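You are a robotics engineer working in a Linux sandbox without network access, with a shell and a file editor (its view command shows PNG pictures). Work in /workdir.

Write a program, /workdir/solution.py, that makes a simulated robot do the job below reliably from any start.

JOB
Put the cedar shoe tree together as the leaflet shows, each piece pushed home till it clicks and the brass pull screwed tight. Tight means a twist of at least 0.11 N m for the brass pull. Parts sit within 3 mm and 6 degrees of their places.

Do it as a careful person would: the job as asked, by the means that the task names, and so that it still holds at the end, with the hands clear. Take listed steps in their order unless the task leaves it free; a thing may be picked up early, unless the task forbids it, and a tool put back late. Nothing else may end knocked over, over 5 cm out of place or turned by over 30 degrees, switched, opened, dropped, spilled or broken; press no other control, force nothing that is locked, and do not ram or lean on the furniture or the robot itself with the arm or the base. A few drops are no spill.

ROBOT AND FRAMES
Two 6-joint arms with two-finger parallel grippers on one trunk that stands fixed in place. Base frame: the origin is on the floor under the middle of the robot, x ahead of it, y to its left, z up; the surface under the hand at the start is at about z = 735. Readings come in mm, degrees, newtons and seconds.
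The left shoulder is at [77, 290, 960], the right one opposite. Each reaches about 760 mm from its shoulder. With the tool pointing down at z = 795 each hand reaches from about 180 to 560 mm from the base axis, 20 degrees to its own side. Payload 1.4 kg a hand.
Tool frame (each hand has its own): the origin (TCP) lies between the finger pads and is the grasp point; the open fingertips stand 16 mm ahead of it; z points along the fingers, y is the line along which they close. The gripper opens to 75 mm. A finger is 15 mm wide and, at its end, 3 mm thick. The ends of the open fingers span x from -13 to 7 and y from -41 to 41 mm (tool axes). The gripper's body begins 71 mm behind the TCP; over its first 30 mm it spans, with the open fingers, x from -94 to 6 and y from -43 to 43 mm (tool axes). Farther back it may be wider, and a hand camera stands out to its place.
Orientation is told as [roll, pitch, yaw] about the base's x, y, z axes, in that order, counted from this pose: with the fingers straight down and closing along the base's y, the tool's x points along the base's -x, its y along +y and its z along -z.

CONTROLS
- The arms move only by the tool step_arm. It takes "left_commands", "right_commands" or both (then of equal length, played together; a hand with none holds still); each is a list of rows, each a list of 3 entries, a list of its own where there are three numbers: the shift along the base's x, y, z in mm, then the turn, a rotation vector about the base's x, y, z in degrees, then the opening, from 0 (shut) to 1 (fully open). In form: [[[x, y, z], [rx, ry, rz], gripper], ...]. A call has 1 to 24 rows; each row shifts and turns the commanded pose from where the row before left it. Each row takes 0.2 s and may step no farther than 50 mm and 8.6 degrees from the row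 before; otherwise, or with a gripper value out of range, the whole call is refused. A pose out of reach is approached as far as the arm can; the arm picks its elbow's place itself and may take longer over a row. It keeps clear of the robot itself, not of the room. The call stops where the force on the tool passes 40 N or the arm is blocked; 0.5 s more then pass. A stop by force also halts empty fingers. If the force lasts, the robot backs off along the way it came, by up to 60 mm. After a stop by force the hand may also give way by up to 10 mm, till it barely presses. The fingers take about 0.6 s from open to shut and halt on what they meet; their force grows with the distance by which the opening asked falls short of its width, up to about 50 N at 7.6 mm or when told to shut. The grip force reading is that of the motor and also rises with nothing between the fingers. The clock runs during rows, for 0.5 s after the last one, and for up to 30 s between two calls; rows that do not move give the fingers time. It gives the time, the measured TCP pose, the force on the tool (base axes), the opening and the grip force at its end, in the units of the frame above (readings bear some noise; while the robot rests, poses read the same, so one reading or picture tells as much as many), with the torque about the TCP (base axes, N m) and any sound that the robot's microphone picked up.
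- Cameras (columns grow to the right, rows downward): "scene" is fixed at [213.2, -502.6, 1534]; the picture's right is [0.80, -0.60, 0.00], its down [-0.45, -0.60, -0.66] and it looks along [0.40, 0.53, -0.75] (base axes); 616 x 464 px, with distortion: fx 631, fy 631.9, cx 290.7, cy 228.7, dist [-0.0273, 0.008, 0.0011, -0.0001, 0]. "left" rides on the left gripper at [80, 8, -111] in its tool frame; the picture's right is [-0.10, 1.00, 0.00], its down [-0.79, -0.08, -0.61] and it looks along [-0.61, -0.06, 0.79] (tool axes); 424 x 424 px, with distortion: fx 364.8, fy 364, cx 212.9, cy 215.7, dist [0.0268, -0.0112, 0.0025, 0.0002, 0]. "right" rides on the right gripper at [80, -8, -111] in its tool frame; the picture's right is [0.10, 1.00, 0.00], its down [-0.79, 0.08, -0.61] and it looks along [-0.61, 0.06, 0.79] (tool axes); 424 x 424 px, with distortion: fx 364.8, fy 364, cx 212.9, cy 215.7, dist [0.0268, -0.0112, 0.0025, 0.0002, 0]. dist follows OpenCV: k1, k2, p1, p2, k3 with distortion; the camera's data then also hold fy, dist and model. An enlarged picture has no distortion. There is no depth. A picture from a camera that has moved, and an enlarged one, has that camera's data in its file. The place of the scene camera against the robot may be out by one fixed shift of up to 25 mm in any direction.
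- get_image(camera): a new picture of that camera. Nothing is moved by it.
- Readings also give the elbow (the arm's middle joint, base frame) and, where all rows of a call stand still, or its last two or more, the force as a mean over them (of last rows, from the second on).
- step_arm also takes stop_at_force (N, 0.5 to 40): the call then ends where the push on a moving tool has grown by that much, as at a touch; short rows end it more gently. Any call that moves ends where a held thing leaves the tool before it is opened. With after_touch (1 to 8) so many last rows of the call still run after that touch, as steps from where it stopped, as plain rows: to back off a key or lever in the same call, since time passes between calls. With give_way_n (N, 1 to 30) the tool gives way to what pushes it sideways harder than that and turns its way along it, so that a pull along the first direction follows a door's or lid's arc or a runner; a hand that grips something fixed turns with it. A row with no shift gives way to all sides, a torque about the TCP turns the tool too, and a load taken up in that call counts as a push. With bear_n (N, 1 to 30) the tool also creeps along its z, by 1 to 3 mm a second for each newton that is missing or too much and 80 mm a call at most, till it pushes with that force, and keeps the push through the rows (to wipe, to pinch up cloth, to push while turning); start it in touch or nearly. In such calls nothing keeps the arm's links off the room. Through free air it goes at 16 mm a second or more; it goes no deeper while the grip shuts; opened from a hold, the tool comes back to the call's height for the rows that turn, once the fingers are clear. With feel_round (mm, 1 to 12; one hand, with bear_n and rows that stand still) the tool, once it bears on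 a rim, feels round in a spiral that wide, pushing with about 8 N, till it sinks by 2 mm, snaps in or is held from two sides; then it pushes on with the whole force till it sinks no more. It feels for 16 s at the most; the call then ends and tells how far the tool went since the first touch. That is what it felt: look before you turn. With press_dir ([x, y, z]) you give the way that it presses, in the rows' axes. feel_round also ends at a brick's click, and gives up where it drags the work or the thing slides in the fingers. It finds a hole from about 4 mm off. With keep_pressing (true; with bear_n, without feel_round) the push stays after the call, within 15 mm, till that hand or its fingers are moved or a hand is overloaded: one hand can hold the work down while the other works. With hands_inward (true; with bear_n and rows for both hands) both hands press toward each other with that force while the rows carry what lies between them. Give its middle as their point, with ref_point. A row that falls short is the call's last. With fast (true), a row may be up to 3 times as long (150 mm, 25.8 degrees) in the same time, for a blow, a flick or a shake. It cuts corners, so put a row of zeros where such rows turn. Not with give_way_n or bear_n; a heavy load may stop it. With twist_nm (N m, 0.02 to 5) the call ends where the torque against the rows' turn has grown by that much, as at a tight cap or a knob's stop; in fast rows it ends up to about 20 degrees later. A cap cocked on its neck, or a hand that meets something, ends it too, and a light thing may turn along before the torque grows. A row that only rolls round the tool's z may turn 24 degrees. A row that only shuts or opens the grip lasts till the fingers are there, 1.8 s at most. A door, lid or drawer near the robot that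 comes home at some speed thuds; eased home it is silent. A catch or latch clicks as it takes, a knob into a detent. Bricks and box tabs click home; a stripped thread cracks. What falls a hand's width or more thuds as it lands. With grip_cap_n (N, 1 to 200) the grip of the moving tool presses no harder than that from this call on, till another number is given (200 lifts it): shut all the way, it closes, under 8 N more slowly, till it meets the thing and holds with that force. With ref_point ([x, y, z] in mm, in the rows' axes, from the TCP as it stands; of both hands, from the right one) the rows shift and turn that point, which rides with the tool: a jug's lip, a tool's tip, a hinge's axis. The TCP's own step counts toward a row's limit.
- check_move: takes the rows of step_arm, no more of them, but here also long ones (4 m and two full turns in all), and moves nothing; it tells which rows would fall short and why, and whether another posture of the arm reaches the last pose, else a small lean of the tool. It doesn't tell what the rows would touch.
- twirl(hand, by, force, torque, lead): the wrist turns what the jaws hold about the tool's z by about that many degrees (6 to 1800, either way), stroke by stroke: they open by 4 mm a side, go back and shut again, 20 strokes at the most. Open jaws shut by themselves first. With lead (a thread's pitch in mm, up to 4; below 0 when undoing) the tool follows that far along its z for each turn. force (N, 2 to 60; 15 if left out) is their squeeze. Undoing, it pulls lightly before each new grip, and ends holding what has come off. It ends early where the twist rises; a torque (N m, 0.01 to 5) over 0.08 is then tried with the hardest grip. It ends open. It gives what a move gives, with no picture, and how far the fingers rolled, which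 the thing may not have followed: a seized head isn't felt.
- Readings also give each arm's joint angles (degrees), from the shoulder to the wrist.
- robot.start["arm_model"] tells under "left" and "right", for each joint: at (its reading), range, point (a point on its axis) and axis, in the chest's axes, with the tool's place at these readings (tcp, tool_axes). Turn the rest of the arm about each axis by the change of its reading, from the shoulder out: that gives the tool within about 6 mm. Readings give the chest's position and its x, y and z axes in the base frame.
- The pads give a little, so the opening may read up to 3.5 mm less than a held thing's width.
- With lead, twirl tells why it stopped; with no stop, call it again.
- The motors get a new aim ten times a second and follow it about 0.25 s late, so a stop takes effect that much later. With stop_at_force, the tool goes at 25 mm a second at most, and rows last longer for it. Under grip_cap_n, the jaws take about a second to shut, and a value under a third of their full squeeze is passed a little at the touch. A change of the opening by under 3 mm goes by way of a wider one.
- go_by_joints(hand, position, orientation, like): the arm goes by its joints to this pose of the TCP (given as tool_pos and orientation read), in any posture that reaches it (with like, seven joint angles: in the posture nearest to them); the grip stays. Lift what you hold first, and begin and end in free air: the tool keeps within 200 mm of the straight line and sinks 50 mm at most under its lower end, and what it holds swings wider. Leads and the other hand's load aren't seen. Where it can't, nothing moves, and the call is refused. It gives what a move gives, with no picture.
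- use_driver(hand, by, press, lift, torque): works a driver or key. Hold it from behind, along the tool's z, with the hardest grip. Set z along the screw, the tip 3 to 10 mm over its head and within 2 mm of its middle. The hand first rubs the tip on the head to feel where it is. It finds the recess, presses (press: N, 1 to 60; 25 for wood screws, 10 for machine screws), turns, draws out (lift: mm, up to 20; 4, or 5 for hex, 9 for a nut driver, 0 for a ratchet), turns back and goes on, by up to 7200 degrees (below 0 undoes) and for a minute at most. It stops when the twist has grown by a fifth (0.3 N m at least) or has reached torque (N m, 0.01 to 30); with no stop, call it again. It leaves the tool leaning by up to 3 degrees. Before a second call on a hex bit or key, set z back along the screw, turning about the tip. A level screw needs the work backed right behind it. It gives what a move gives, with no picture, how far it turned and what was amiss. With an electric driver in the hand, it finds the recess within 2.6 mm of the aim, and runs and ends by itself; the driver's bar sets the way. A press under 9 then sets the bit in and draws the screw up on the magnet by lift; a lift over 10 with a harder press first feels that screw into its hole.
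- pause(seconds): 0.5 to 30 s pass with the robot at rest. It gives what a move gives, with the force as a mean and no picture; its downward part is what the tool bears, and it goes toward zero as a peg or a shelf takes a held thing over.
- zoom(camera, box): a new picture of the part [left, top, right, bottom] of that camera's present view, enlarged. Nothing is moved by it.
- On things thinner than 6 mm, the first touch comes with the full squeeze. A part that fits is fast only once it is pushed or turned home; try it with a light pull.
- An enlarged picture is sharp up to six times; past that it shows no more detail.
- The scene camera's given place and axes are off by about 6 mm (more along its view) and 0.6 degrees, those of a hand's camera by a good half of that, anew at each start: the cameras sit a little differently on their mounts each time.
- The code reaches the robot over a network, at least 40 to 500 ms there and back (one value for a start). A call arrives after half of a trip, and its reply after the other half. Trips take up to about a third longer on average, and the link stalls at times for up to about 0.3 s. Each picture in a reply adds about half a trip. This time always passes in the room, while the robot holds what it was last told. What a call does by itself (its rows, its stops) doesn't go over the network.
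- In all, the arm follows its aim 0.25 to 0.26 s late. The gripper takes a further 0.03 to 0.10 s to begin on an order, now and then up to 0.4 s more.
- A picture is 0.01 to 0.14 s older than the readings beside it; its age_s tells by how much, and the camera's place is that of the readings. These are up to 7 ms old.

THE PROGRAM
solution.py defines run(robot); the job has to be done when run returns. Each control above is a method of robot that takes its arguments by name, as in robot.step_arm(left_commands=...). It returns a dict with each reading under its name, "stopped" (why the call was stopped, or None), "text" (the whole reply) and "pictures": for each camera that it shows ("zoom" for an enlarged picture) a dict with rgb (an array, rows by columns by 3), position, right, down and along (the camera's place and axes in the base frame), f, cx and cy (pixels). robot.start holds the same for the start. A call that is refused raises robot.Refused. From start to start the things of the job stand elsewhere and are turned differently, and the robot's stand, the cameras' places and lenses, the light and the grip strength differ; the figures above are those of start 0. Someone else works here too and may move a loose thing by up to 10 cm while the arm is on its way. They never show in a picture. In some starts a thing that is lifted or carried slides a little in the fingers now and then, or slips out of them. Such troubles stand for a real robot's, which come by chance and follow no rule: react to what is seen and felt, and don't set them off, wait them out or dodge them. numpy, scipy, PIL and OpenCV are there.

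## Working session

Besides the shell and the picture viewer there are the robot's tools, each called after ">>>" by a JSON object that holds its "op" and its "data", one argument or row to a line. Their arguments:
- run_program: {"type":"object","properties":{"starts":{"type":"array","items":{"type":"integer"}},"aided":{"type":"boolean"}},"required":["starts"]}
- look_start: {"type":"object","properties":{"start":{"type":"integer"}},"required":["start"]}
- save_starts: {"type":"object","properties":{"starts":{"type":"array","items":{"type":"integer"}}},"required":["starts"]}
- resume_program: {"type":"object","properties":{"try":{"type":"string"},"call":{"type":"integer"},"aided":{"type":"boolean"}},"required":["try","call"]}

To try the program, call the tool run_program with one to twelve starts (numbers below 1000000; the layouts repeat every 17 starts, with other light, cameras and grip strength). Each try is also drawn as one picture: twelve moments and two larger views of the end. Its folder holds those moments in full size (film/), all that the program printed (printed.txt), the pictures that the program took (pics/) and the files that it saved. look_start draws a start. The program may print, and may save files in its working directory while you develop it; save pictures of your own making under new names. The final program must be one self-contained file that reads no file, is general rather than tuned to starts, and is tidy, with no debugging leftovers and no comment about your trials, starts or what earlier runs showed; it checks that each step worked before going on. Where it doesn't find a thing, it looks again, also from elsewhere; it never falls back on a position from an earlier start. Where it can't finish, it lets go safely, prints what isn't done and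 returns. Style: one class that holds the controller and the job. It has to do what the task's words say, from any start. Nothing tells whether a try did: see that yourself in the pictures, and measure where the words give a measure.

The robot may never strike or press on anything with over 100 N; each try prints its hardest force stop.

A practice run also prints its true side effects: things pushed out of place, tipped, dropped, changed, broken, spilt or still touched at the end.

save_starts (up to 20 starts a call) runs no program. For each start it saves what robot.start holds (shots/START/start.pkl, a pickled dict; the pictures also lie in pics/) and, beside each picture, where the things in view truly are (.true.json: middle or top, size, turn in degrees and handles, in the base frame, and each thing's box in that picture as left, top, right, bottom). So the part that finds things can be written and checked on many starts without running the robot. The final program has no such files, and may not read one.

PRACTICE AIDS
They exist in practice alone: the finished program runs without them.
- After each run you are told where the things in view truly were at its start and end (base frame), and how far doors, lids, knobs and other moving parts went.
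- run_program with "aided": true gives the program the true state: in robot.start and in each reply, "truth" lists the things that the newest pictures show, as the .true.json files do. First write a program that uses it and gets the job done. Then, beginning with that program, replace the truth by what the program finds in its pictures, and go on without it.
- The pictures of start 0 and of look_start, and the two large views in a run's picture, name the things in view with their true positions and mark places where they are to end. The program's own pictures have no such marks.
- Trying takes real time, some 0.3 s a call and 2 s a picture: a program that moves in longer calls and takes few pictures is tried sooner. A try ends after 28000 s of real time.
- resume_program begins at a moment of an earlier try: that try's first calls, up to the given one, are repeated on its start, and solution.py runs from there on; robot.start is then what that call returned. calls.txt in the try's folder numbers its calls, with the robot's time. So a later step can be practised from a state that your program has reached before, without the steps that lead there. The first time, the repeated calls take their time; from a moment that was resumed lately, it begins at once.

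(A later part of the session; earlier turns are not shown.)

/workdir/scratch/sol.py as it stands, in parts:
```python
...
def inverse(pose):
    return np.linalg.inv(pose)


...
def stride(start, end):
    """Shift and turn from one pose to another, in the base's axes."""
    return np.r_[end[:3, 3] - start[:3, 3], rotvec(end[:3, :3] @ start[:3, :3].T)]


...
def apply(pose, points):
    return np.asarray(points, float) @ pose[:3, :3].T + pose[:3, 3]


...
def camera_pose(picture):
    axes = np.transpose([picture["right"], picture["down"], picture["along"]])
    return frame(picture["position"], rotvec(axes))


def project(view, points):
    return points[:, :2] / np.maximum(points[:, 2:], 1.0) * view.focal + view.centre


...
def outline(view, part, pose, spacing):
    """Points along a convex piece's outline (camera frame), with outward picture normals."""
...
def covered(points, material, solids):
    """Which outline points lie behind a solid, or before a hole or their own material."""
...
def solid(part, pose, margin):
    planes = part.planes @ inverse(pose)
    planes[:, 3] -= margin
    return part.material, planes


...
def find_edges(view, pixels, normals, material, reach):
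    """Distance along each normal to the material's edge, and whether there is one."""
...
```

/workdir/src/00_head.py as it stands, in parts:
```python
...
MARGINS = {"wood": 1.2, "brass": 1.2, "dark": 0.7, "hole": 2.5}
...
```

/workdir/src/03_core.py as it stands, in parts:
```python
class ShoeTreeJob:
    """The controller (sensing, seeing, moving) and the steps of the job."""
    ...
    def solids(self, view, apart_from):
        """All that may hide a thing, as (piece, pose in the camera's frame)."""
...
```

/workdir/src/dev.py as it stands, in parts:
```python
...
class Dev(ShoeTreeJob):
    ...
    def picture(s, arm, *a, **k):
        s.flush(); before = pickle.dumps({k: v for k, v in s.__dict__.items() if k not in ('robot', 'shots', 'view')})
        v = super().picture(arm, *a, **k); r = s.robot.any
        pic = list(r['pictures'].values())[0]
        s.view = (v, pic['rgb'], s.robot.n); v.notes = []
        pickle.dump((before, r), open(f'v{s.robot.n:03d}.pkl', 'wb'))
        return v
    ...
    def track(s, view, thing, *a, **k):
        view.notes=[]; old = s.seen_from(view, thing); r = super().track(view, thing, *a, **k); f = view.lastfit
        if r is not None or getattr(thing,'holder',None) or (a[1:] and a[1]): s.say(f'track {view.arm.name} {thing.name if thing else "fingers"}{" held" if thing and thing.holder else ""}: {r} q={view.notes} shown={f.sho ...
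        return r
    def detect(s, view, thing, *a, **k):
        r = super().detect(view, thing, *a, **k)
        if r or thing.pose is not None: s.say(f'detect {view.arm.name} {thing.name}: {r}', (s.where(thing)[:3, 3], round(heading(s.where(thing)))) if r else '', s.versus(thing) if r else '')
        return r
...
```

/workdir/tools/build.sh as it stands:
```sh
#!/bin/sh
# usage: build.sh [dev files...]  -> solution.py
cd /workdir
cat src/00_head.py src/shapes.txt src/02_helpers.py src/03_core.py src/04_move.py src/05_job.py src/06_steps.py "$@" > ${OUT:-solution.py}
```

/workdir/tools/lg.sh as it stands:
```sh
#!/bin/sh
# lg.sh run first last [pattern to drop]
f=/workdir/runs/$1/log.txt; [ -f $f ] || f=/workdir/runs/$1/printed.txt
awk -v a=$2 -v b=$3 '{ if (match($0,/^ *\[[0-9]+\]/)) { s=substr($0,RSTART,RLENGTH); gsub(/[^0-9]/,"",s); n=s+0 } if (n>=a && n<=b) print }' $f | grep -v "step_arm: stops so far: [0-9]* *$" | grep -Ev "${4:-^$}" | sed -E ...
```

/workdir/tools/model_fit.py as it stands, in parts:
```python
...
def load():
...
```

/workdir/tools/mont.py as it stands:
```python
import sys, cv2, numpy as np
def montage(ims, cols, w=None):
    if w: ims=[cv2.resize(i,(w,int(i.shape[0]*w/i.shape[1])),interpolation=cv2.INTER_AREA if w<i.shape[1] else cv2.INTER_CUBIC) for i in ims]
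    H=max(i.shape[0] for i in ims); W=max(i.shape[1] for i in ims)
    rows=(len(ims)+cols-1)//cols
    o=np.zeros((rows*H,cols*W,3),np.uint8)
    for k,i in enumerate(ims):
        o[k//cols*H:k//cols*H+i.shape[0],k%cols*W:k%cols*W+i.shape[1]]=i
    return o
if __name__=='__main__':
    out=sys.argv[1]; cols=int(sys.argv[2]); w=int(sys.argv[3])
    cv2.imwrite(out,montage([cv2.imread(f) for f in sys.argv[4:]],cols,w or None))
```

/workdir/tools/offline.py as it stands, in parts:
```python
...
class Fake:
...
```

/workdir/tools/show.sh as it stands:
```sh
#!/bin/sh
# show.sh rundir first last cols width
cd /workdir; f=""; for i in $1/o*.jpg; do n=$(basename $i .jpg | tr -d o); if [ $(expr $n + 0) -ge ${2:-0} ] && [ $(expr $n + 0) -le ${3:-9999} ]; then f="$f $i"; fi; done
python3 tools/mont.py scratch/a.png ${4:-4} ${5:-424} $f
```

View /workdir/scratch/a.png

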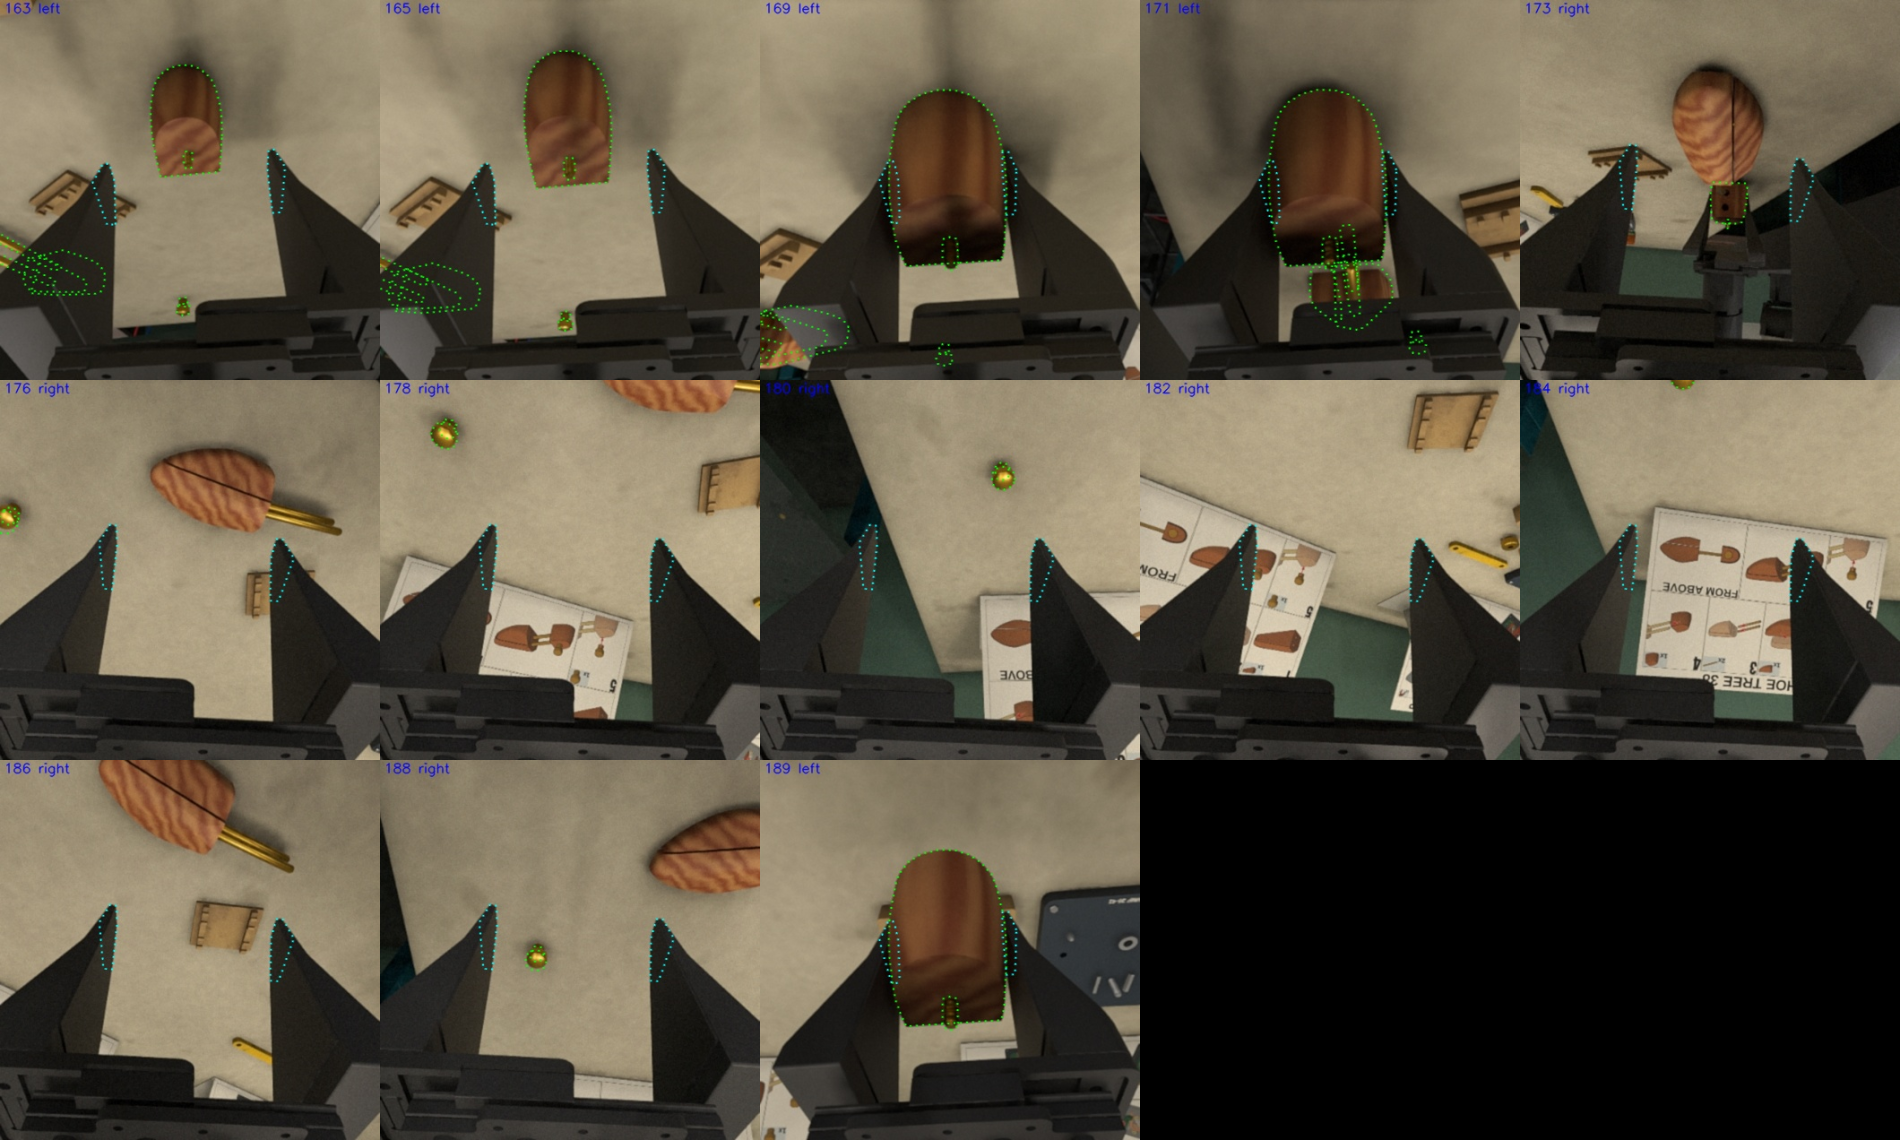

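```bash
cd /workdir; cat scratch/t14.py; cat tools/offline.py | head -40; python3 - <<'E'
import pickle,numpy as np
np.set_printoptions(suppress=True,precision=1,linewidth=200)
log=pickle.load(open('/workdir/runs/025_start11/log.pkl','rb'))
st=pickle.load(open('/workdir/shots/11/start.pkl','rb'))
c=np.array(st['left_tool_pos'])
for n,(name,kw,out) in enumerate(log,1):
    if name=='step_arm' and kw.get('left_commands'):
        c=c+np.sum([r[0] for r in kw['left_commands']],0)
        if 100<n<135: print(n,c,np.array(out['left_tool_pos'])-c,out['left_force'],out['t'],len(kw['left_commands']),out['left_joint angles'])
E
```

```text
__import__('sys').path.insert(0,'tools')
from offline import *
import cProfile,pstats
def go():
  for f in sys.argv[1:]:
    before,r=pickle.load(open(f,'rb')); job=ShoeTreeJob.__new__(ShoeTreeJob); job.__dict__.update(pickle.loads(before)); job.robot=Fake(r)
    t=time.time(); job.look(getattr(job,list(r['pictures'])[0]),job.toe); print(f,time.time()-t,[t.seen for t in job.things])
cProfile.run('go()','/tmp/prof'); pstats.Stats('/tmp/prof').sort_stats('cumtime').print_stats(22)
import sys,pickle,json,time,importlib.util,subprocess,os
import numpy as np,cv2
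sys.path.insert(0,'tools'); from mont import montage
np.set_printoptions(suppress=True,linewidth=200,precision=1)
subprocess.run('tools/build.sh',env=dict(os.environ,OUT='scratch/sol.py'),check=True)
sys.path.insert(0,'scratch'); import sol; from sol import *
class Fake:
    def __init__(s,st): s.start=st; s.reply=st
    def get_image(s,camera): return s.reply
def draw(job,view,rgb,things,k=1):
    im=cv2.resize(np.ascontiguousarray(rgb[...,::-1]),None,fx=k,fy=k)
    for t in things:
        if t is not None and t.pose is None: continue
        pieces=t.pieces if t else view.grippers[view.arm.name][:2]
        for part in pieces:
            P,n=outline(view,part,job.seen_from(view,t),4)
            for p in project(view,P):
                if abs(p).max()<2000: cv2.circle(im,tuple(np.round(((p+.5)*k-.5)*4).astype(int)),3,(0,255,0) if t else (255,255,0),-1,cv2.LINE_AA,2)
    return im
def replay(path):
    before,r=pickle.load(open(path,'rb')); job=ShoeTreeJob.__new__(ShoeTreeJob); job.__dict__.update(pickle.loads(before))
    refresh(job); job.robot=Fake(r); name=list(r['pictures'])[0]; arm=getattr(job,name); view=job.picture(arm)
    return job,view,r['pictures'][name]['rgb']

def refresh(job):
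    new=ShoeTreeJob(Fake(pickle.load(open('shots/2/start.pkl','rb'))))
    for t in job.things:
        n=[o for o in new.things if o.name==t.name][0]
        merged=len(t.pieces)>1 and t.name=='toe block'
        for k,v in n.__dict__.items():
            if k not in('pose','holder') : setattr(t,k,v)
        if merged: t.pieces=t.pieces+new.wing.pieces
101 [293.5 -20.5 753. ] [1.  2.4 0.5] [-0.6, 1.9, 0.3] 194.5 4 [53.0, 39.7, 0.0, 104.9, 23.2, 79.8, -35.3]
102 [293.6 -23.2 752.9] [0.4 4.8 1.1] [-0.4, 3.2, 0.9] 196.2 4 [53.1, 39.9, 0.0, 104.5, 23.8, 79.9, -34.9]
103 [297.5 -35.8 756.4] [-3.2 15.5 -2.3] [-0.5, 3.2, 0.6] 198.0 4 [53.2, 40.0, 0.0, 104.3, 23.7, 79.8, -35.1]
104 [303.6 -53.2 767.1] [ -9.5  32.1 -13.3] [0.2, 2.2, -1.4] 199.8 4 [53.1, 39.9, 0.0, 104.5, 23.2, 79.4, -35.0]
105 [294.6 -21.6 752.9] [0.2 2.3 1. ] [-0.1, 2.1, 0.2] 201.7 4 [53.1, 40.1, 0.0, 104.1, 24.0, 79.9, -35.2]
106 [294.6 -21.6 752.9] [1.2 0.8 1. ] [0.3, -0.1, 1.2] 203.2 2 [53.1, 40.1, 0.0, 104.2, 23.5, 79.8, -35.1]
107 [296.6  -0.9 811.9] [-0.4 -0.1 -2.8] [0.4, -0.1, -1.0] 205.6 7 [51.3, 30.3, 0.0, 105.6, 32.1, 79.7, -36.8]
108 [294.7  34.9 834.8] [ 0.9 -0.6 -2.1] [0.2, -0.6, 0.2] 207.6 5 [47.9, 22.7, 0.0, 111.2, 34.7, 79.2, -40.1]
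111 [516.   54.9 836.7] [ 1.6 -0.9  5.5] [3.0, -1.3, -0.9] 217.7 9 [27.7, 60.3, 0.0, 44.4, 66.9, 74.8, -65.6]
113 [513.3  14.5 788.2] [ 4.8 -2.6  9.6] [-1.5, 0.7, 1.4] 220.8 6 [31.6, 69.9, 0.0, 35.7, 64.7, 75.0, -62.1]
115 [515.   13.2 784.6] [ 0.8 -0.9  2.1] [5.5, -3.6, -0.5] 223.5 3 [31.7, 72.2, 0.0, 33.5, 65.8, 75.2, -61.7]
116 [517.7  -1.9 753.5] [ 2.8 -1.9  4.2] [2.8, -1.9, 0.7] 225.5 5 [32.8, 79.2, 0.0, 26.1, 64.9, 75.1, -60.6]
117 [519.4   2.5 757.3] [ 1.4 -3.2  0.4] [1.0, -1.6, -0.8] 227.1 3 [32.5, 78.6, 0.0, 27.3, 64.6, 75.1, -60.8]
118 [516.5  -0.2 756.9] [ 0.9 -0.4  0.8] [-6.0, 4.3, 0.3] 228.7 3 [32.8, 76.8, 0.0, 30.9, 62.9, 75.1, -60.7]
119 [516.5  -0.2 756.9] [-0.   0.2  1.2] [4.3, -2.0, 1.6] 230.4 1 [32.9, 76.9, 0.0, 30.7, 63.3, 75.6, -60.7]
121 [293.5  53.2 820.2] [-13.3  12.6 -12.4] [-2.4, 2.6, -0.9] 236.1 16 [45.8, 22.0, 0.0, 118.8, 31.3, 78.0, -42.8]
123 [520.1   0.7 812.1] [-20.7   4.2  -1.3] [-2.3, 1.4, 1.6] 239.7 13 [32.9, 77.4, 0.0, 17.6, 79.3, 73.9, -59.5]
125 [524.4  -2.1 774.5] [-11.8  -2.8  11.4] [-0.1, -0.4, -0.6] 242.5 5 [32.9, 81.2, 0.0, 15.7, 74.5, 73.9, -59.4]
127 [526.2  -3.2 763.1] [-17.7   1.8   2.1] [1.0, -0.6, -0.4] 246.3 9 [32.8, 82.2, 0.0, 18.3, 72.7, 73.5, -59.4]
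128 [526.2  -3.2 763.1] [-20.6   4.5  -4.8] [-0.1, 0.3, 0.0] 247.9 2 [32.7, 81.8, 0.0, 20.6, 71.7, 73.5, -59.4]
129 [520.   11.4 826.4] [-22.7   5.2  -6.6] [0.9, -0.6, 0.2] 250.5 8 [31.7, 74.6, 0.0, 21.1, 79.9, 73.3, -59.9]
130 [510.2  41.9 856.6] [-15.    0.3   9.7] [-7.5, 4.6, -1.1] 252.4 5 [29.3, 62.0, 0.0, 35.4, 77.3, 72.9, -61.9]
133 [294.  293.5 956.1] [-16.4   2.   -2.2] [1.2, 0.0, 0.3] 259.8 21 [1.5, -4.6, 0.0, 114.5, 67.2, 91.1, 2.8]
```

```bash
cd /workdir; tools/show.sh runs/025_start11 112 132 4 424; sed -n 118,126p runs/025_start11/calls.txt | cut -c1-250
```

```text
118 228.7 s step_arm
119 230.4 s step_arm
120 230.9 s get_image
121 236.1 s step_arm
122 236.5 s get_image
123 239.7 s step_arm
124 240.2 s get_image
125 242.5 s step_arm
126 243.0 s get_image
```

View /workdir/scratch/a.png

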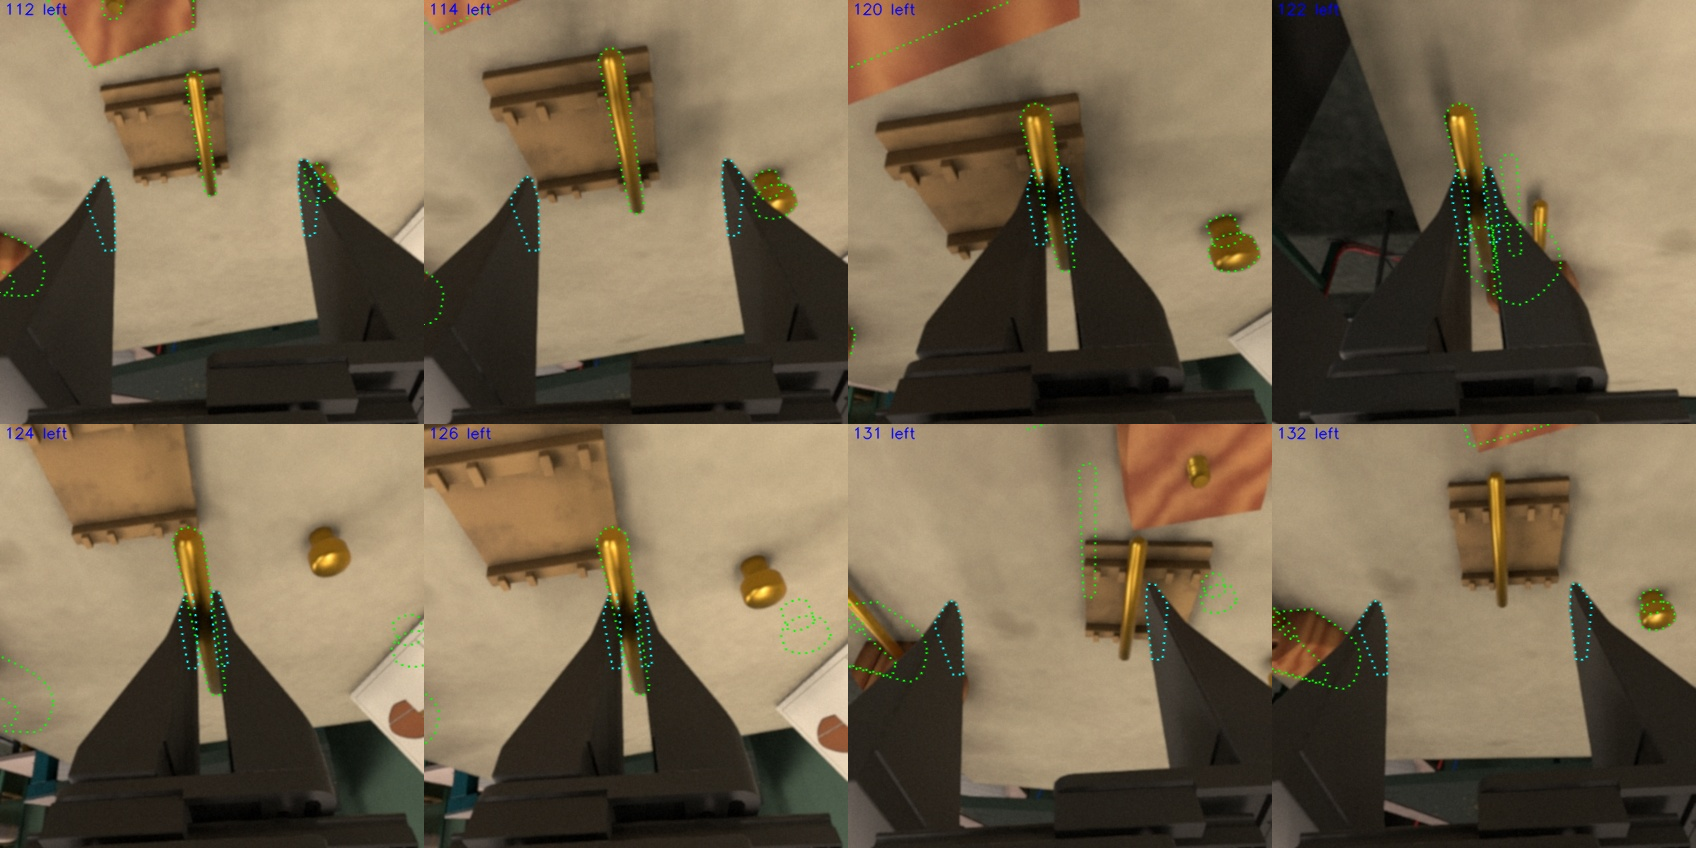

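```bash
cd /workdir; cat > scratch/t16.py <<'E'
__import__('sys').path.insert(0,'tools')
from offline import *
import glob
for run in sys.argv[1:]:
    rows=[]
    for f in sorted(glob.glob(f'runs/{run}/v*.pkl')):
        before,r=pickle.load(open(f,'rb')); d=pickle.loads(before); name=list(r['pictures'])[0]; arm=d[name]; p=r['pictures'][name]
        now=camera_pose(p)@inverse(arm.camera)
        rows.append((int(f[-7:-4]),name,np.linalg.norm(stride(arm.read,now)[:3]),arm.q[2],p.get('age_s')))
    a=np.array([x[2] for x in rows]); print(run,len(a),'median %.1f p90 %.1f'%(np.median(a),np.percentile(a,90)),[(n,nm[0],round(m,1),int(e)) for n,nm,m,e,ag in rows if m>2.5][:12])
print(r.keys(),p.keys(),r['text'])
E
python3 scratch/t16.py $(cd runs; ls -d 025*)
```

```text
025_start0 97 median 0.9 p90 1.6 []
025_start1 81 median 0.7 p90 1.0 []
025_start10 54 median 0.7 p90 1.2 []
025_start11 91 median 0.8 p90 1.5 [(8, 'r', np.float64(3.3), 27), (122, 'l', np.float64(2.7), 118), (124, 'l', np.float64(17.4), 18), (131, 'l', np.float64(7.2), 35)]
025_start12 79 median 0.8 p90 1.4 []
025_start3 131 median 1.2 p90 1.6 []
025_start4 104 median 0.6 p90 1.0 []
025_start5 96 median 0.5 p90 0.9 []
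025_start6 139 median 0.5 p90 1.0 []
025_start7 62 median 0.6 p90 1.1 [(12, 'r', np.float64(3.0), 48)]
025_start8 48 median 0.7 p90 1.0 []
025_start9 84 median 0.6 p90 1.4 []
dict_keys(['stopped', 'text', 'taken', 'truth', 'pictures']) dict_keys(['position', 'right', 'down', 'along', 'f', 'cx', 'cy', 'fy', 'dist', 'model', 'age_s', 'rgb']) taken
```

```bash
cd /workdir; cat >> tools/offline.py <<'E'

def load(path):
    before,r=pickle.load(open(path,'rb')); job=ShoeTreeJob.__new__(ShoeTreeJob); job.__dict__.update(pickle.loads(before))
    new=ShoeTreeJob(Fake(pickle.load(open('shots/2/start.pkl','rb'))))
    for k,v in new.__dict__.items(): job.__dict__.setdefault(k,v)
    for a,b in list(zip(job.arms,new.arms))+[(t,[o for o in new.things if o.name==t.name][0]) for t in job.things]:
        for k,v in b.__dict__.items(): a.__dict__.setdefault(k,v)
    job.robot=Fake(r); name=list(r['pictures'])[0]; arm=getattr(job,name)
    return job,arm,r['pictures'][name]['rgb']
def edges(job,view,rgb,thing,pieces,pose,k=3,crop=True):
    """green: close edge, yellow: edge but far, red: none"""
    im=cv2.resize(np.ascontiguousarray(rgb[...,::-1]),None,fx=k,fy=k,interpolation=cv2.INTER_CUBIC); allp=[]
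    others=[solid(p,q,MARGINS[p.material]) for p,q in job.solids(view,thing)]
    for part in pieces:
        scale=max(apply(pose,part.points)[:,2].mean(),60)/view.focal[0]
        P,N=outline(view,part,pose,max(2,1.2/scale)); px=project(view,P)
        keep=((px>5)&(px<view.size-6)).all(1)
        keep[keep]=~covered(P[keep],part.material,others+[solid(o,pose,.3) for o in pieces if o is not part])
        if not keep.any(): continue
        P,N,px=P[keep],N[keep],px[keep]; off,found=find_edges(view,px,N,part.material,np.ceil(max(1.5,.8/scale))); allp.append(px)
        for p,o,f in zip(px,off,found):
            cv2.circle(im,tuple(np.round(((p+.5)*k-.5)*4).astype(int)),6,(0,0,255) if not f else (0,255,0) if abs(o*scale)<max(.45,.8*scale) else (0,255,255),-1,cv2.LINE_AA,2)
    if crop and allp:
        px=np.vstack(allp); c=(px.min(0)+px.max(0))/2; h=max((px.max(0)-px.min(0)).max()/2+15,40)
        M=np.float32([[1,0,-(c[0]-h)*k],[0,1,-(c[1]-h)*k]]); im=cv2.warpAffine(im,M,(int(2*h*k),)*2); im=cv2.resize(im,(600,600))
    return im
E
cat > scratch/t17.py <<'E'
__import__('sys').path.insert(0,'tools')
from offline import *
ims=[]
for f in sys.argv[2:]:
    job,arm,rgb=load(f); view=job.picture(arm); thing=[t for t in job.things if sys.argv[1] in t.name][0]
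    fits=[]; orig=job.fit
    def fit(*a,**k):
        r=orig(*a,**k); fits.append(r); return r
    job.fit=fit
    if thing.pose is not None: print('track',job.track(view,thing,thing.pieces))
    n=len(fits); print('detect',job.detect(view,thing))
    print(f,[(round(r.quality,2),round(r.shown,2)) for r in fits],n)
    good=[r for r in fits if hasattr(r,'pose')]
    if good: ims.append(edges(job,view,rgb,thing,thing.pieces,max(good,key=lambda r:r.quality).pose))
cv2.imwrite('scratch/a.png',np.hstack(ims))
E
python3 scratch/t17.py toe runs/025_start5/v173.pkl runs/025_start5/v176.pkl runs/025_start5/v186.pkl
```

```text
track False
detect False
runs/025_start5/v173.pkl [(np.float64(0.55), 0.66), (np.float64(0.47), 0.69), (np.float64(0.11), 0.71), (np.float64(0.08), 0.7), (np.float64(0.27), 0.6), (np.float64(0.31), 0.75), (np.float64(0.11), 0.47), (np.float64(0.05), 0.69), (np.float64(0.05), 0.58), (np.float64(0.05), 0.69)] 2
detect False
runs/025_start5/v176.pkl [(np.float64(0.95), 0.51), (np.float64(0.23), 0.46), (np.float64(0.15), 0.5), (np.float64(0.13), 0.5), (np.float64(0.11), 0.51), (np.float64(0.13), 0.51), (np.float64(0.05), 0.51), (np.float64(0.21), 0.44)] 0
detect False
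runs/025_start5/v186.pkl [(np.float64(0.95), 0.4), (np.float64(0.21), 0.28), (np.float64(0.07), 0.44), (np.float64(0.35), 0.18), (np.float64(0.05), 0.49), (np.float64(0.07), 0.33), (np.float64(0.19), 0.41), (np.float64(0.06), 0.4)] 0
```

View /workdir/scratch/a.png

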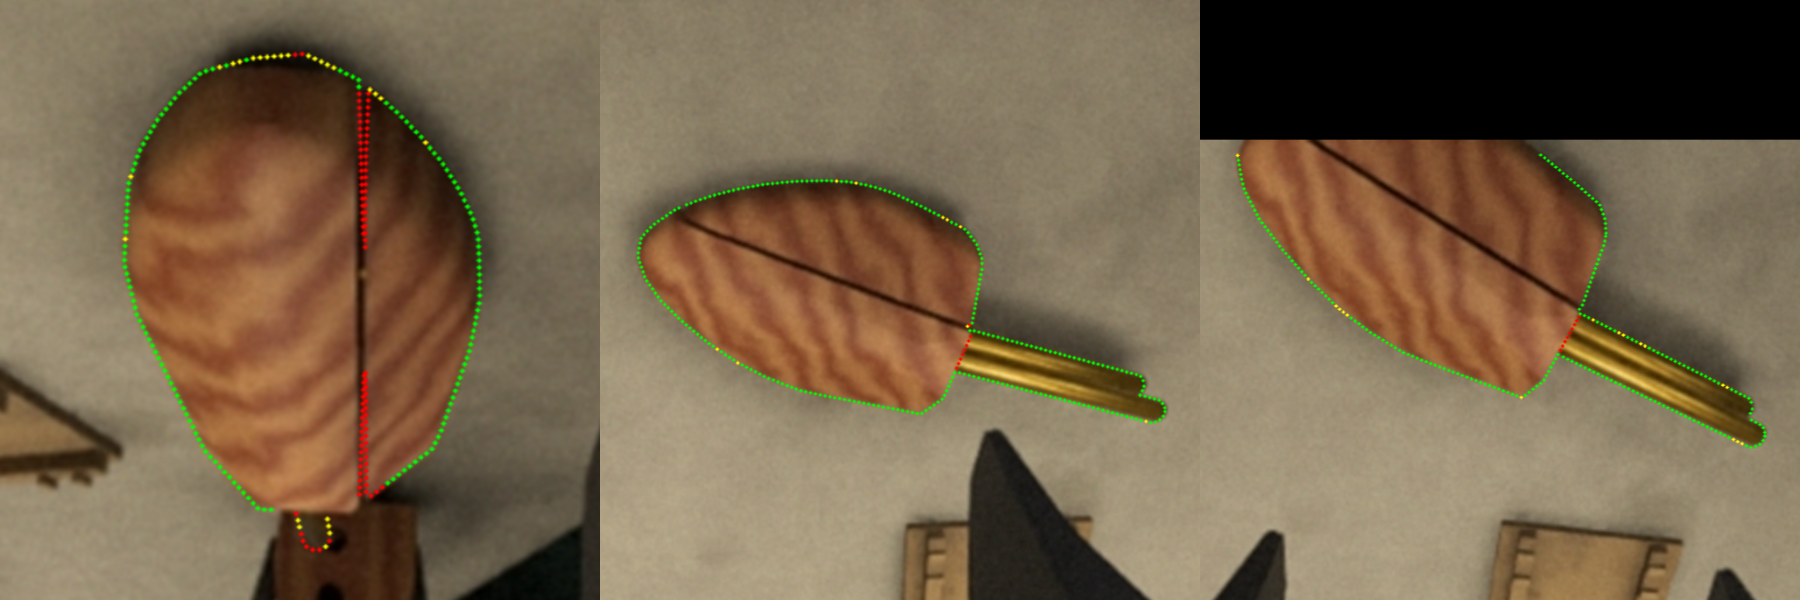

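```bash
cd /workdir; W=150 tools/lg.sh 025_start8 27 76 "track (left|right) (first|second|heel|brass)"; tools/show.sh runs/025_start8 27 76 5 380
```

```text
[27] track right toe block: True q=[0.79, 0.78] shown=1.00 n=239 [3.1 1.6 0.2 -0.1 0.1 -0.6] vs truth [10.1 2.3 0.] 
[27] PICK right side wing
[28] move right to [529.6 -311.6 845.] miss [0.1 -0.3 1.1 0.4 -0.2 -0.]
[29] track right side wing: True q=[0.95] shown=1.00 n=212 [1. -1.5 -1.1 -0.2 0. 0.2] vs truth [7.8 -0.7 0.] 
[30] move right to [517.7 -282.7 809.9] miss [1. 1. 1.5 0.1 -0.2 0.3]
[31] track right side wing: True q=[0.98] shown=0.86 n=187 [-1.4 1. 0.2 0.2 0. 0.2] vs truth [7.6 -0.8 0.] 
[32] move right to [517.3 -281.9 805.] miss [-0.8 1. -4.1 -0. 0.4 0.2]
[33] move right to [514.1 -273.9 755.8] miss [-0.1 -0.1 0.5 -0.1 0.1 0.1]
[34] gap right 0 -> 24.2 force 34.1
[35] track right side wing held: True q=[0.89] shown=0.83 n=172 [-1.2 0.1 0.1 0.8 -0.2 -0.1] vs truth [8.2 0.1 -0.1] 
[36] move right to [244.3 -122.4 766.2] miss [0.8 0.9 -0.1 0. 0.2 -0.1]
[37] track right side wing held: True q=[0.7, 0.69] shown=0.82 n=170 [-0.2 0. -0.1 0. 0. -0.1] vs truth [7.2 3.7 -1.] 
[37] track right toe block: True q=[0.94] shown=0.29 n=73 [-0.9 -2.3 -0.3 -0.2 0. -0.] vs truth [8.6 2.3 0.] 
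[38] move right to [246.5 -122.6 766.3] miss [0.9 0.2 0.1 -0. -0.1 0.3]
[39] track right side wing held: True q=[0.67, 0.67] shown=0.83 n=171 [-0. 0. -0.1 0. -0. -0.] vs truth [8.8 2.9 -0.9] 
[39] track right toe block: True q=[0.96] shown=0.30 n=75 [-0. 0.5 -0.1 -0. 0. -0.1] vs truth [8.7 2.3 0.] 
[42] move right to [255.1 -122.6 756.8] miss [0.8 0.8 0.5 0.1 -0.1 0.2]
[43] track right side wing held: True q=[0.7, 0.7] shown=0.83 n=170 [-0. -0. -0.1 -0. -0.1 0.] vs truth [8. 3.5 -0.7] 
[43] track right toe block: True q=[0.93] shown=0.24 n=60 [-0.7 -0.3 -0.4 -0.1 0. 0.1] vs truth [8.8 2.3 0.] 
[44] move right to [255.2 -122.6 755.8] miss [-0.8 0. 0.1 0. 0. -0.2]
[45] move right to [255.2 -122.6 753.3] miss [0.9 0.1 1.2 -0.1 0. -0.3]
[46] gap right 30.2 -> 30.0 force 0.1
[47] move right to [257. -121.3 809.2] miss [0.3 1.9 1.3 0.1 -0.1 0.1]
[48] track right toe block: True q=[0.49, 0.95] shown=0.56 n=149 [-0.6 4.9 0. 0. -0. -2.5] vs truth [8.9 2.3 0.] 
[48] track right side wing: True q=[0.98] shown=0.74 n=164 [-0.9 0. -0.1 0.1 0. 0.5] vs truth [8.3 3. 0.] 
[48] wing misfit [0.6 -20. 0. 0. 0. 2.7]
[50] move right to [237.4 -127.6 755.] miss [1.1 0.4 0.8 0.2 -0.3 -0.3]
[51] move right to [252.4 -128.3 755.] miss [-1. 0.2 -0.1 -0.3 -0.2 -0.]
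[52] track right toe block: True q=[1.0] shown=0.11 n=26 [0.3 1.1 -0.2 -0.1 -0. -0.3] vs truth [9.5 1.9 0.] 
[52] track right side wing: True q=[1.0] shown=0.37 n=72 [0.1 -1.1 -0.1 0.1 0.1 0.5] vs truth [9.4 1.6 0.] 
[52] wing misfit [0.3 -10.2 0. 0. 0. 3.4]
[53] move right to [259. -128.5 755.] miss [-1.2 0.7 -0.1 -0.2 0.2 0.1]
[54] track right toe block: True q=[1.0] shown=0.10 n=23 [-0.5 0.1 0. -0. 0. -0.1] vs truth [9.4 2.2 0.] 
[54] track right side wing: True q=[0.98] shown=0.27 n=53 [3.3 1. -0.2 -0. -0. -2.4] vs truth [9.7 -0.2 0.] 
[54] wing misfit [3.3 -1.9 0. 0. 0. 1.2]
[55] move right to [262.1 -128.2 755.] miss [-2.8 0. -1.1 -0.3 0.3 0.3]
[56] track right toe block: True q=[1.0] shown=0.09 n=21 [-0.3 2. 0.3 0. 0. -0.1] vs truth [9.1 2.3 0.] 
[56] track right side wing: True q=[0.78, 0.77] shown=0.28 n=54 [0.3 -0. -0. -0. -0. -0.4] vs truth [9.4 -0.4 0.] 
[56] wing misfit [3.7 -1.7 0. 0. 0. 1.]
[57] move right to [251.9 -127.3 810.] miss [-0.1 1.1 -0.2 0.3 0.2 0.]
[57] wing misfit [3.7 -1.7 0. 0. 0. 1.]
Trouble with the side wing: the side wing does not go onto its pins.
[57] RECOVER
[58] gap right 10.0 -> 10.1 force 0.0
[59] move right to [250.8 -146.8 866.1] miss [-0.5 0.2 -0.4 0.1 -0. -0.1]
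[60] move right to [248.2 -182.1 889.9] miss [0.8 0.5 1.3 -0.3 -0.2 -0.2]
[61] move right to [298.6 -300. 940.9] miss [-0.2 0.9 -0.5 0.6 0.4 0.1]
[61] wing misfit [3.7 -1.7 0. 0. 0. 1.]
[61] PICK right side wing
[62] move right to [273.4 -182.8 835.8] miss [-1.8 -1.1 -0.3 -0.2 0. -0.3]
[63] track right toe block: True q=[0.88] shown=0.62 n=147 [1.6 -1.2 0.1 -0.2 0.2 0.7] vs truth [9.4 0.7 0.] 
[63] track right side wing: True q=[0.82, 0.81] shown=0.98 n=197 [-1.8 0. 0.1 0.1 0.1 -0.3] vs truth [9.2 0.6 0.] 
[64] move right to [274.6 -144.6 806.7] miss [0.1 0.5 0.6 0.3 -0.1 0.4]
[65] track right toe block: True q=[0.86] shown=0.58 n=142 [-1.2 0.1 0.2 0.1 0.2 0.1] vs truth [9.1 -0.3 0.] 
[65] track right side wing: True q=[0.83, 0.83] shown=0.87 n=180 [0.4 -0.1 0.1 0.1 0. -0.2] vs truth [8.7 0.2 0.] 
[66] move right to [274.2 -143.3 802.] miss [-1.3 0.3 -1.4 -0.2 0.2 0.4]
[69] move right to [275.1 -126.2 755.] miss [39.7 24. 28.8 5.2 -8.9 0.2]
[70] gap right 0 -> 0.0 force 3.6
[71] gap right 40 -> 40.2 force 0.0
[72] move right to [276. -147.4 811.5] miss [0.8 0.2 1. -0. -0.3 -0.1]
[73] move right to [274.6 -182.6 836.7] miss [0. -0.9 0.8 0.1 -0.1 -0.1]
Trouble with the side wing: the side wing could not be gripped.
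[73] RECOVER
[74] move right to [298.6 -300. 940.9] miss [1.1 -0.1 -0.8 0.2 0.2 -0.]
[74] wing misfit [0.6 -1.6 0. 0. 0. 0.]
[75] move right to [299.8 -151.9 836.8] miss [-1.7 -1.2 -1.4 -0.3 0.4 0.2]
[76] track right toe block: False q=[0.0, 0.0] shown=0.45 n=113 
[76] detect right toe block: True (array([353.1, -45. , 735.]), -93) vs truth [10.3 0.4 0.] 
[76] track right side wing: False q=[0.02] shown=0.86 n=183 
[76] detect right side wing: False 
```

View /workdir/scratch/a.png

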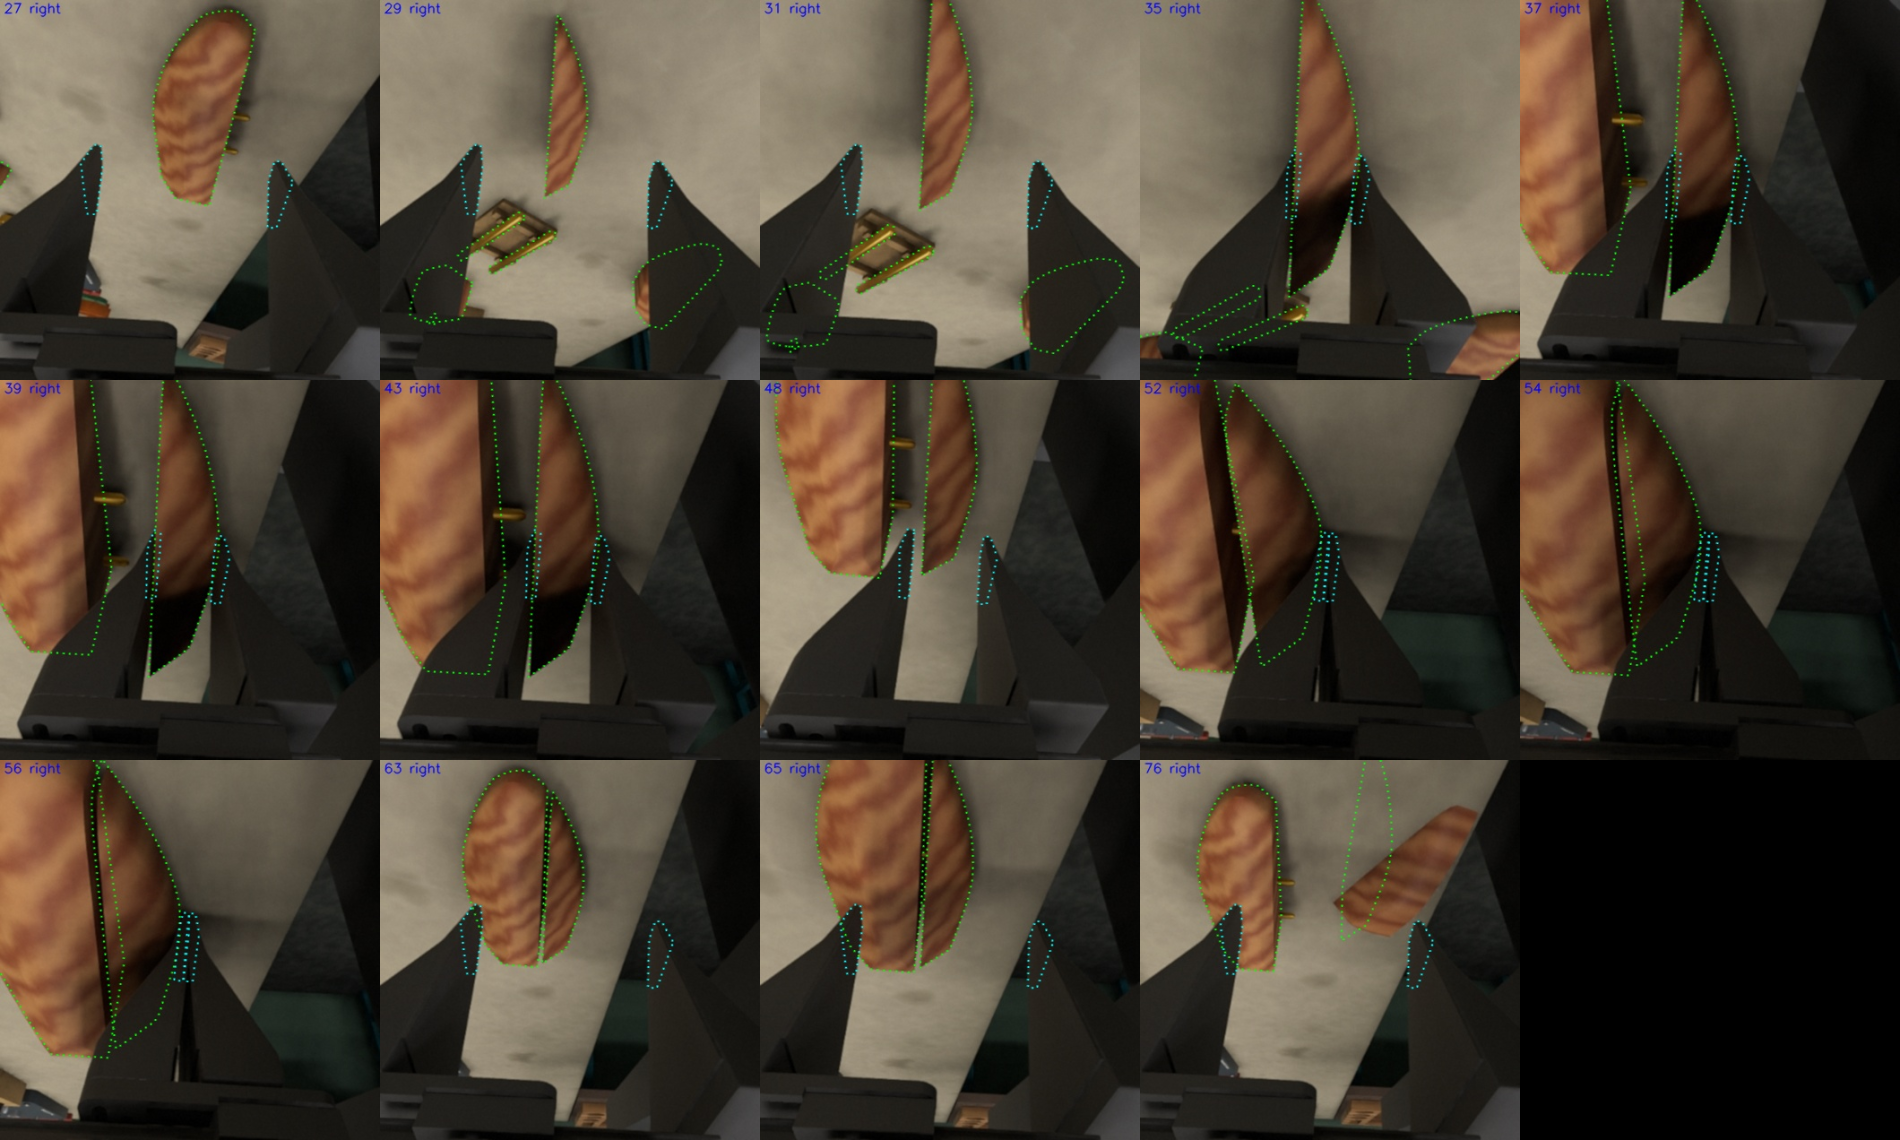

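```bash
cd /workdir; grep -h "fingers:" runs/025_start*/printed.txt | sed -E 's/ +/ /g' | cut -c1-110 | paste - - | column -t -s$'\t'; ls -d runs/025*| tr '\n' ' '; W=140 tools/lg.sh 025_start3 535 576 "track (left|right) (first|second|heel)"; tools/show.sh runs/025_start3 530 576 5 380
```

```text
runs/025_start0 runs/025_start1 runs/025_start10 runs/025_start11 runs/025_start12 runs/025_start3 runs/025_start4 runs/025_start5 runs/025_start6 runs/025_start7 runs/025_start8 runs/025_start9 [535] move left to [399.9 -23. 759.] miss [-3.6 1.7 -0.9 0.5 0.4 -0.1]
[536] gap left 0 -> 23.7 force 32.0
[537] track left brass pull held: True q=[1.0] shown=0.41 n=47 [0.2 0.3 -0.4 0.4 -0.4 -0.] 
[538] move left to [301.1 -26.8 846.7] miss [-1. 0.3 -1.2 -0. -0. -0.3]
[539] track left brass pull held: True q=[0.98] shown=0.40 n=46 [-0. -0. 0.1 -0.1 -0.1 0.] 
[539] track left toe block: True q=[0.96] shown=0.18 n=229 [0.4 1.4 -1.2 0.2 0.1 -0.] vs truth [-0.9 6.3 0.] 
[540] move right to [287.9 -293.7 838.1] miss [-2. -0.2 -0.7 -0.1 0.2 -0.]
[541] track right toe block: True q=[0.81, 0.82] shown=0.45 n=231 [5. 1.1 -2.7 -0.3 -0.4 -0.2] vs truth [-0.9 5.3 0.] 
[541] track right brass pull held: None q=[0.82] shown=0.53 n=31 
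[542] move right to [291. -247.5 818.] miss [0.6 1.4 0.9 0.1 0.2 0.1]
[543] track right toe block: True q=[0.8, 0.8] shown=0.44 n=262 [-0.3 -0.3 0.3 0.2 0.1 0.2] vs truth [-0.9 5.2 0.] 
[543] track right brass pull held: None q=[0.71] shown=0.52 n=35 
[544] move right to [291.3 -244.5 814.1] miss [-1.1 -0.1 -0.9 -0. 0.3 -0.2]
[547] move right to [292.8 -216.8 778.6] miss [0.8 0.6 0.4 -0.1 -0. -0.2]
[551] move left to [300.2 -27.9 835.5] miss [1.3 0.3 -0.4 0. -0.2 0.2]
[552] track left brass pull held: True q=[1.0] shown=0.36 n=41 [-0.1 -0. 0.1 -0. -0. -0.] 
[552] track left toe block: True q=[0.87] shown=0.17 n=221 [-1.4 1.3 -0.1 0.1 0. 0.2] vs truth [-0.9 5.3 0.] 
[554] move left to [300.9 -26.8 825.4] miss [-0.5 -0.4 -0.3 -0.1 0.1 -0.]
[555] track left brass pull held: True q=[1.0] shown=0.34 n=39 [-0. 0. 0.1 0. 0. -0.] 
[555] track left toe block: True q=[0.91] shown=0.16 n=212 [0.7 -0.9 -0.3 0. 0. -0.1] vs truth [-1. 5.2 0.] 
[556] move left to [300.8 -26.8 822.9] miss [-0. 0.1 -0.2 -0.1 0.1 0.1]
[557] move left to [300.8 -26.8 812.4] miss [0.4 0.1 9.8 -0.2 -0.1 0.]
[558] track left brass pull held: True q=[1.0] shown=0.35 n=40 [-0. 0. 0. 0. 0. 0.] 
[558] track left toe block: True q=[0.88] shown=0.16 n=211 [0.1 0.1 -0.5 0. 0. 0.] vs truth [-0.9 5.2 0.] 
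[559] move left to [300.8 -26.8 835.3] miss [0.5 0.1 0.1 -0.2 -0.2 -0.1]
[560] track left brass pull held: True q=[1.0] shown=0.36 n=41 [-0.1 0. 0. 0. 0.1 -0.] 
[560] track left toe block: True q=[0.95] shown=0.17 n=217 [-0.4 -0.3 0.3 0. 0.1 -0.] vs truth [-1. 5.2 0.] 
[561] move left to [300.8 -26.7 825.3] miss [-0.4 -0.5 -0. 0.1 0.2 0.]
[562] track left brass pull held: True q=[0.97] shown=0.34 n=39 [-0.1 -0. 0. -0. 0.1 0.] 
[562] track left toe block: True q=[0.87] shown=0.16 n=213 [0.5 -0.2 -0.2 0. -0. -0.1] vs truth [-1. 5.2 0.] 
[563] move left to [300.7 -26.8 822.8] miss [-0.2 0.3 0.3 0.1 0.3 0.1]
[564] move left to [300.7 -26.8 812.3] miss [-0.4 0.3 10. -0.2 0. 0.]
[565] track left brass pull held: True q=[0.98] shown=0.35 n=40 [-0.1 -0. 0. -0. 0.1 -0.] 
[565] track left toe block: True q=[0.88] shown=0.16 n=213 [-0.2 0.4 -0.4 0. 0. 0.] vs truth [-1. 4.2 0.] 
[568] move left to [300.8 -26.7 835.2] miss [-1. 0.4 -0.9 -0. 0. -0.]
[569] track left brass pull held: True q=[1.0] shown=0.36 n=41 [0. -0. 0. -0. -0. -0.] 
[569] track left toe block: True q=[0.85, 0.85] shown=0.17 n=218 [0.1 -0.1 0.2 0. -0. 0.] vs truth [-1. 4.2 0.] 
[572] move left to [300.7 -26.7 825.2] miss [0.6 -1.1 0.2 -0.1 -0.1 -0.]
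[573] track left brass pull held: True q=[1.0] shown=0.35 n=40 [-0. -0. 0. -0. 0.1 0.] 
[573] track left toe block: True q=[0.85] shown=0.17 n=214 [-0.3 0.1 0.2 0. 0. 0.] vs truth [-1. 4.2 0.] 
[574] move left to [300.7 -26.7 822.7] miss [0.2 -0.3 -0. -0.2 -0. 0.]
[575] move left to [300.7 -26.7 812.2] miss [0.2 -0.2 9.9 -0.2 -0.1 0.1]
[576] track left brass pull held: True q=[0.98] shown=0.36 n=41 [0. -0. -0. 0. 0. -0.] 
[576] track left toe block: True q=[0.85, 0.85] shown=0.16 n=213 [-0.3 0.3 -0.4 0. 0. 0.1] vs truth [-0.9 4.2 0.] 
Trouble with the brass pull: the brass pull does not go onto its stud.
[576] RECOVER
Traceback (most recent call last):
 File "solution.py", line 1303, in attempt
 step()
 ~~~~^^
 File "solution.py", line 1228, in fit_pull
 self.start_pull(first, last)
 ~~~~~~~~~~~~~~~^^^^^^^^^^^^^
 File "solution.py", line 1210, in start_pull
 raise Trouble("the brass pull does not go onto its stud")
RuntimeError: the brass pull does not go onto its stud

During handling of the above exception, another exception occurred:

Traceback (most recent call last):
 File "solution.py", line 1414, in run
 try: experiment(job)
 ~~~~~~~~~~^^^^^
 File "solution.py", line 1444, in experiment
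 j.run()
 ~~~~~^^
 File "solution.py", line 1317, in run
 while steps and self.attempt(*steps[0]):
 ~~~~~~~~~~~~^^^^^^^^^^^
 File "solution.py", line 1425, in attempt
 s.flush(); s.point(part.name.replace(' ', '_')); return super().attempt(part, step)
 ~~~~~~~~~~~~~~~^^^^^^^^^^^^
 File "solution.py", line 1307, in attempt
 self.recover()
 ~~~~~~~~~~~~^^
 File "solution.py", line 1428, in recover
 if s.robot.last['t'] > 620 or s.mishaps > 4: raise ValueError('dev limit')
 ^^^^^^^^^^^^^^^^^^^^^^^^^^^^^
ValueError: dev limit
[576] CHECKPOINT end t 835.5bash: column: command not found
```

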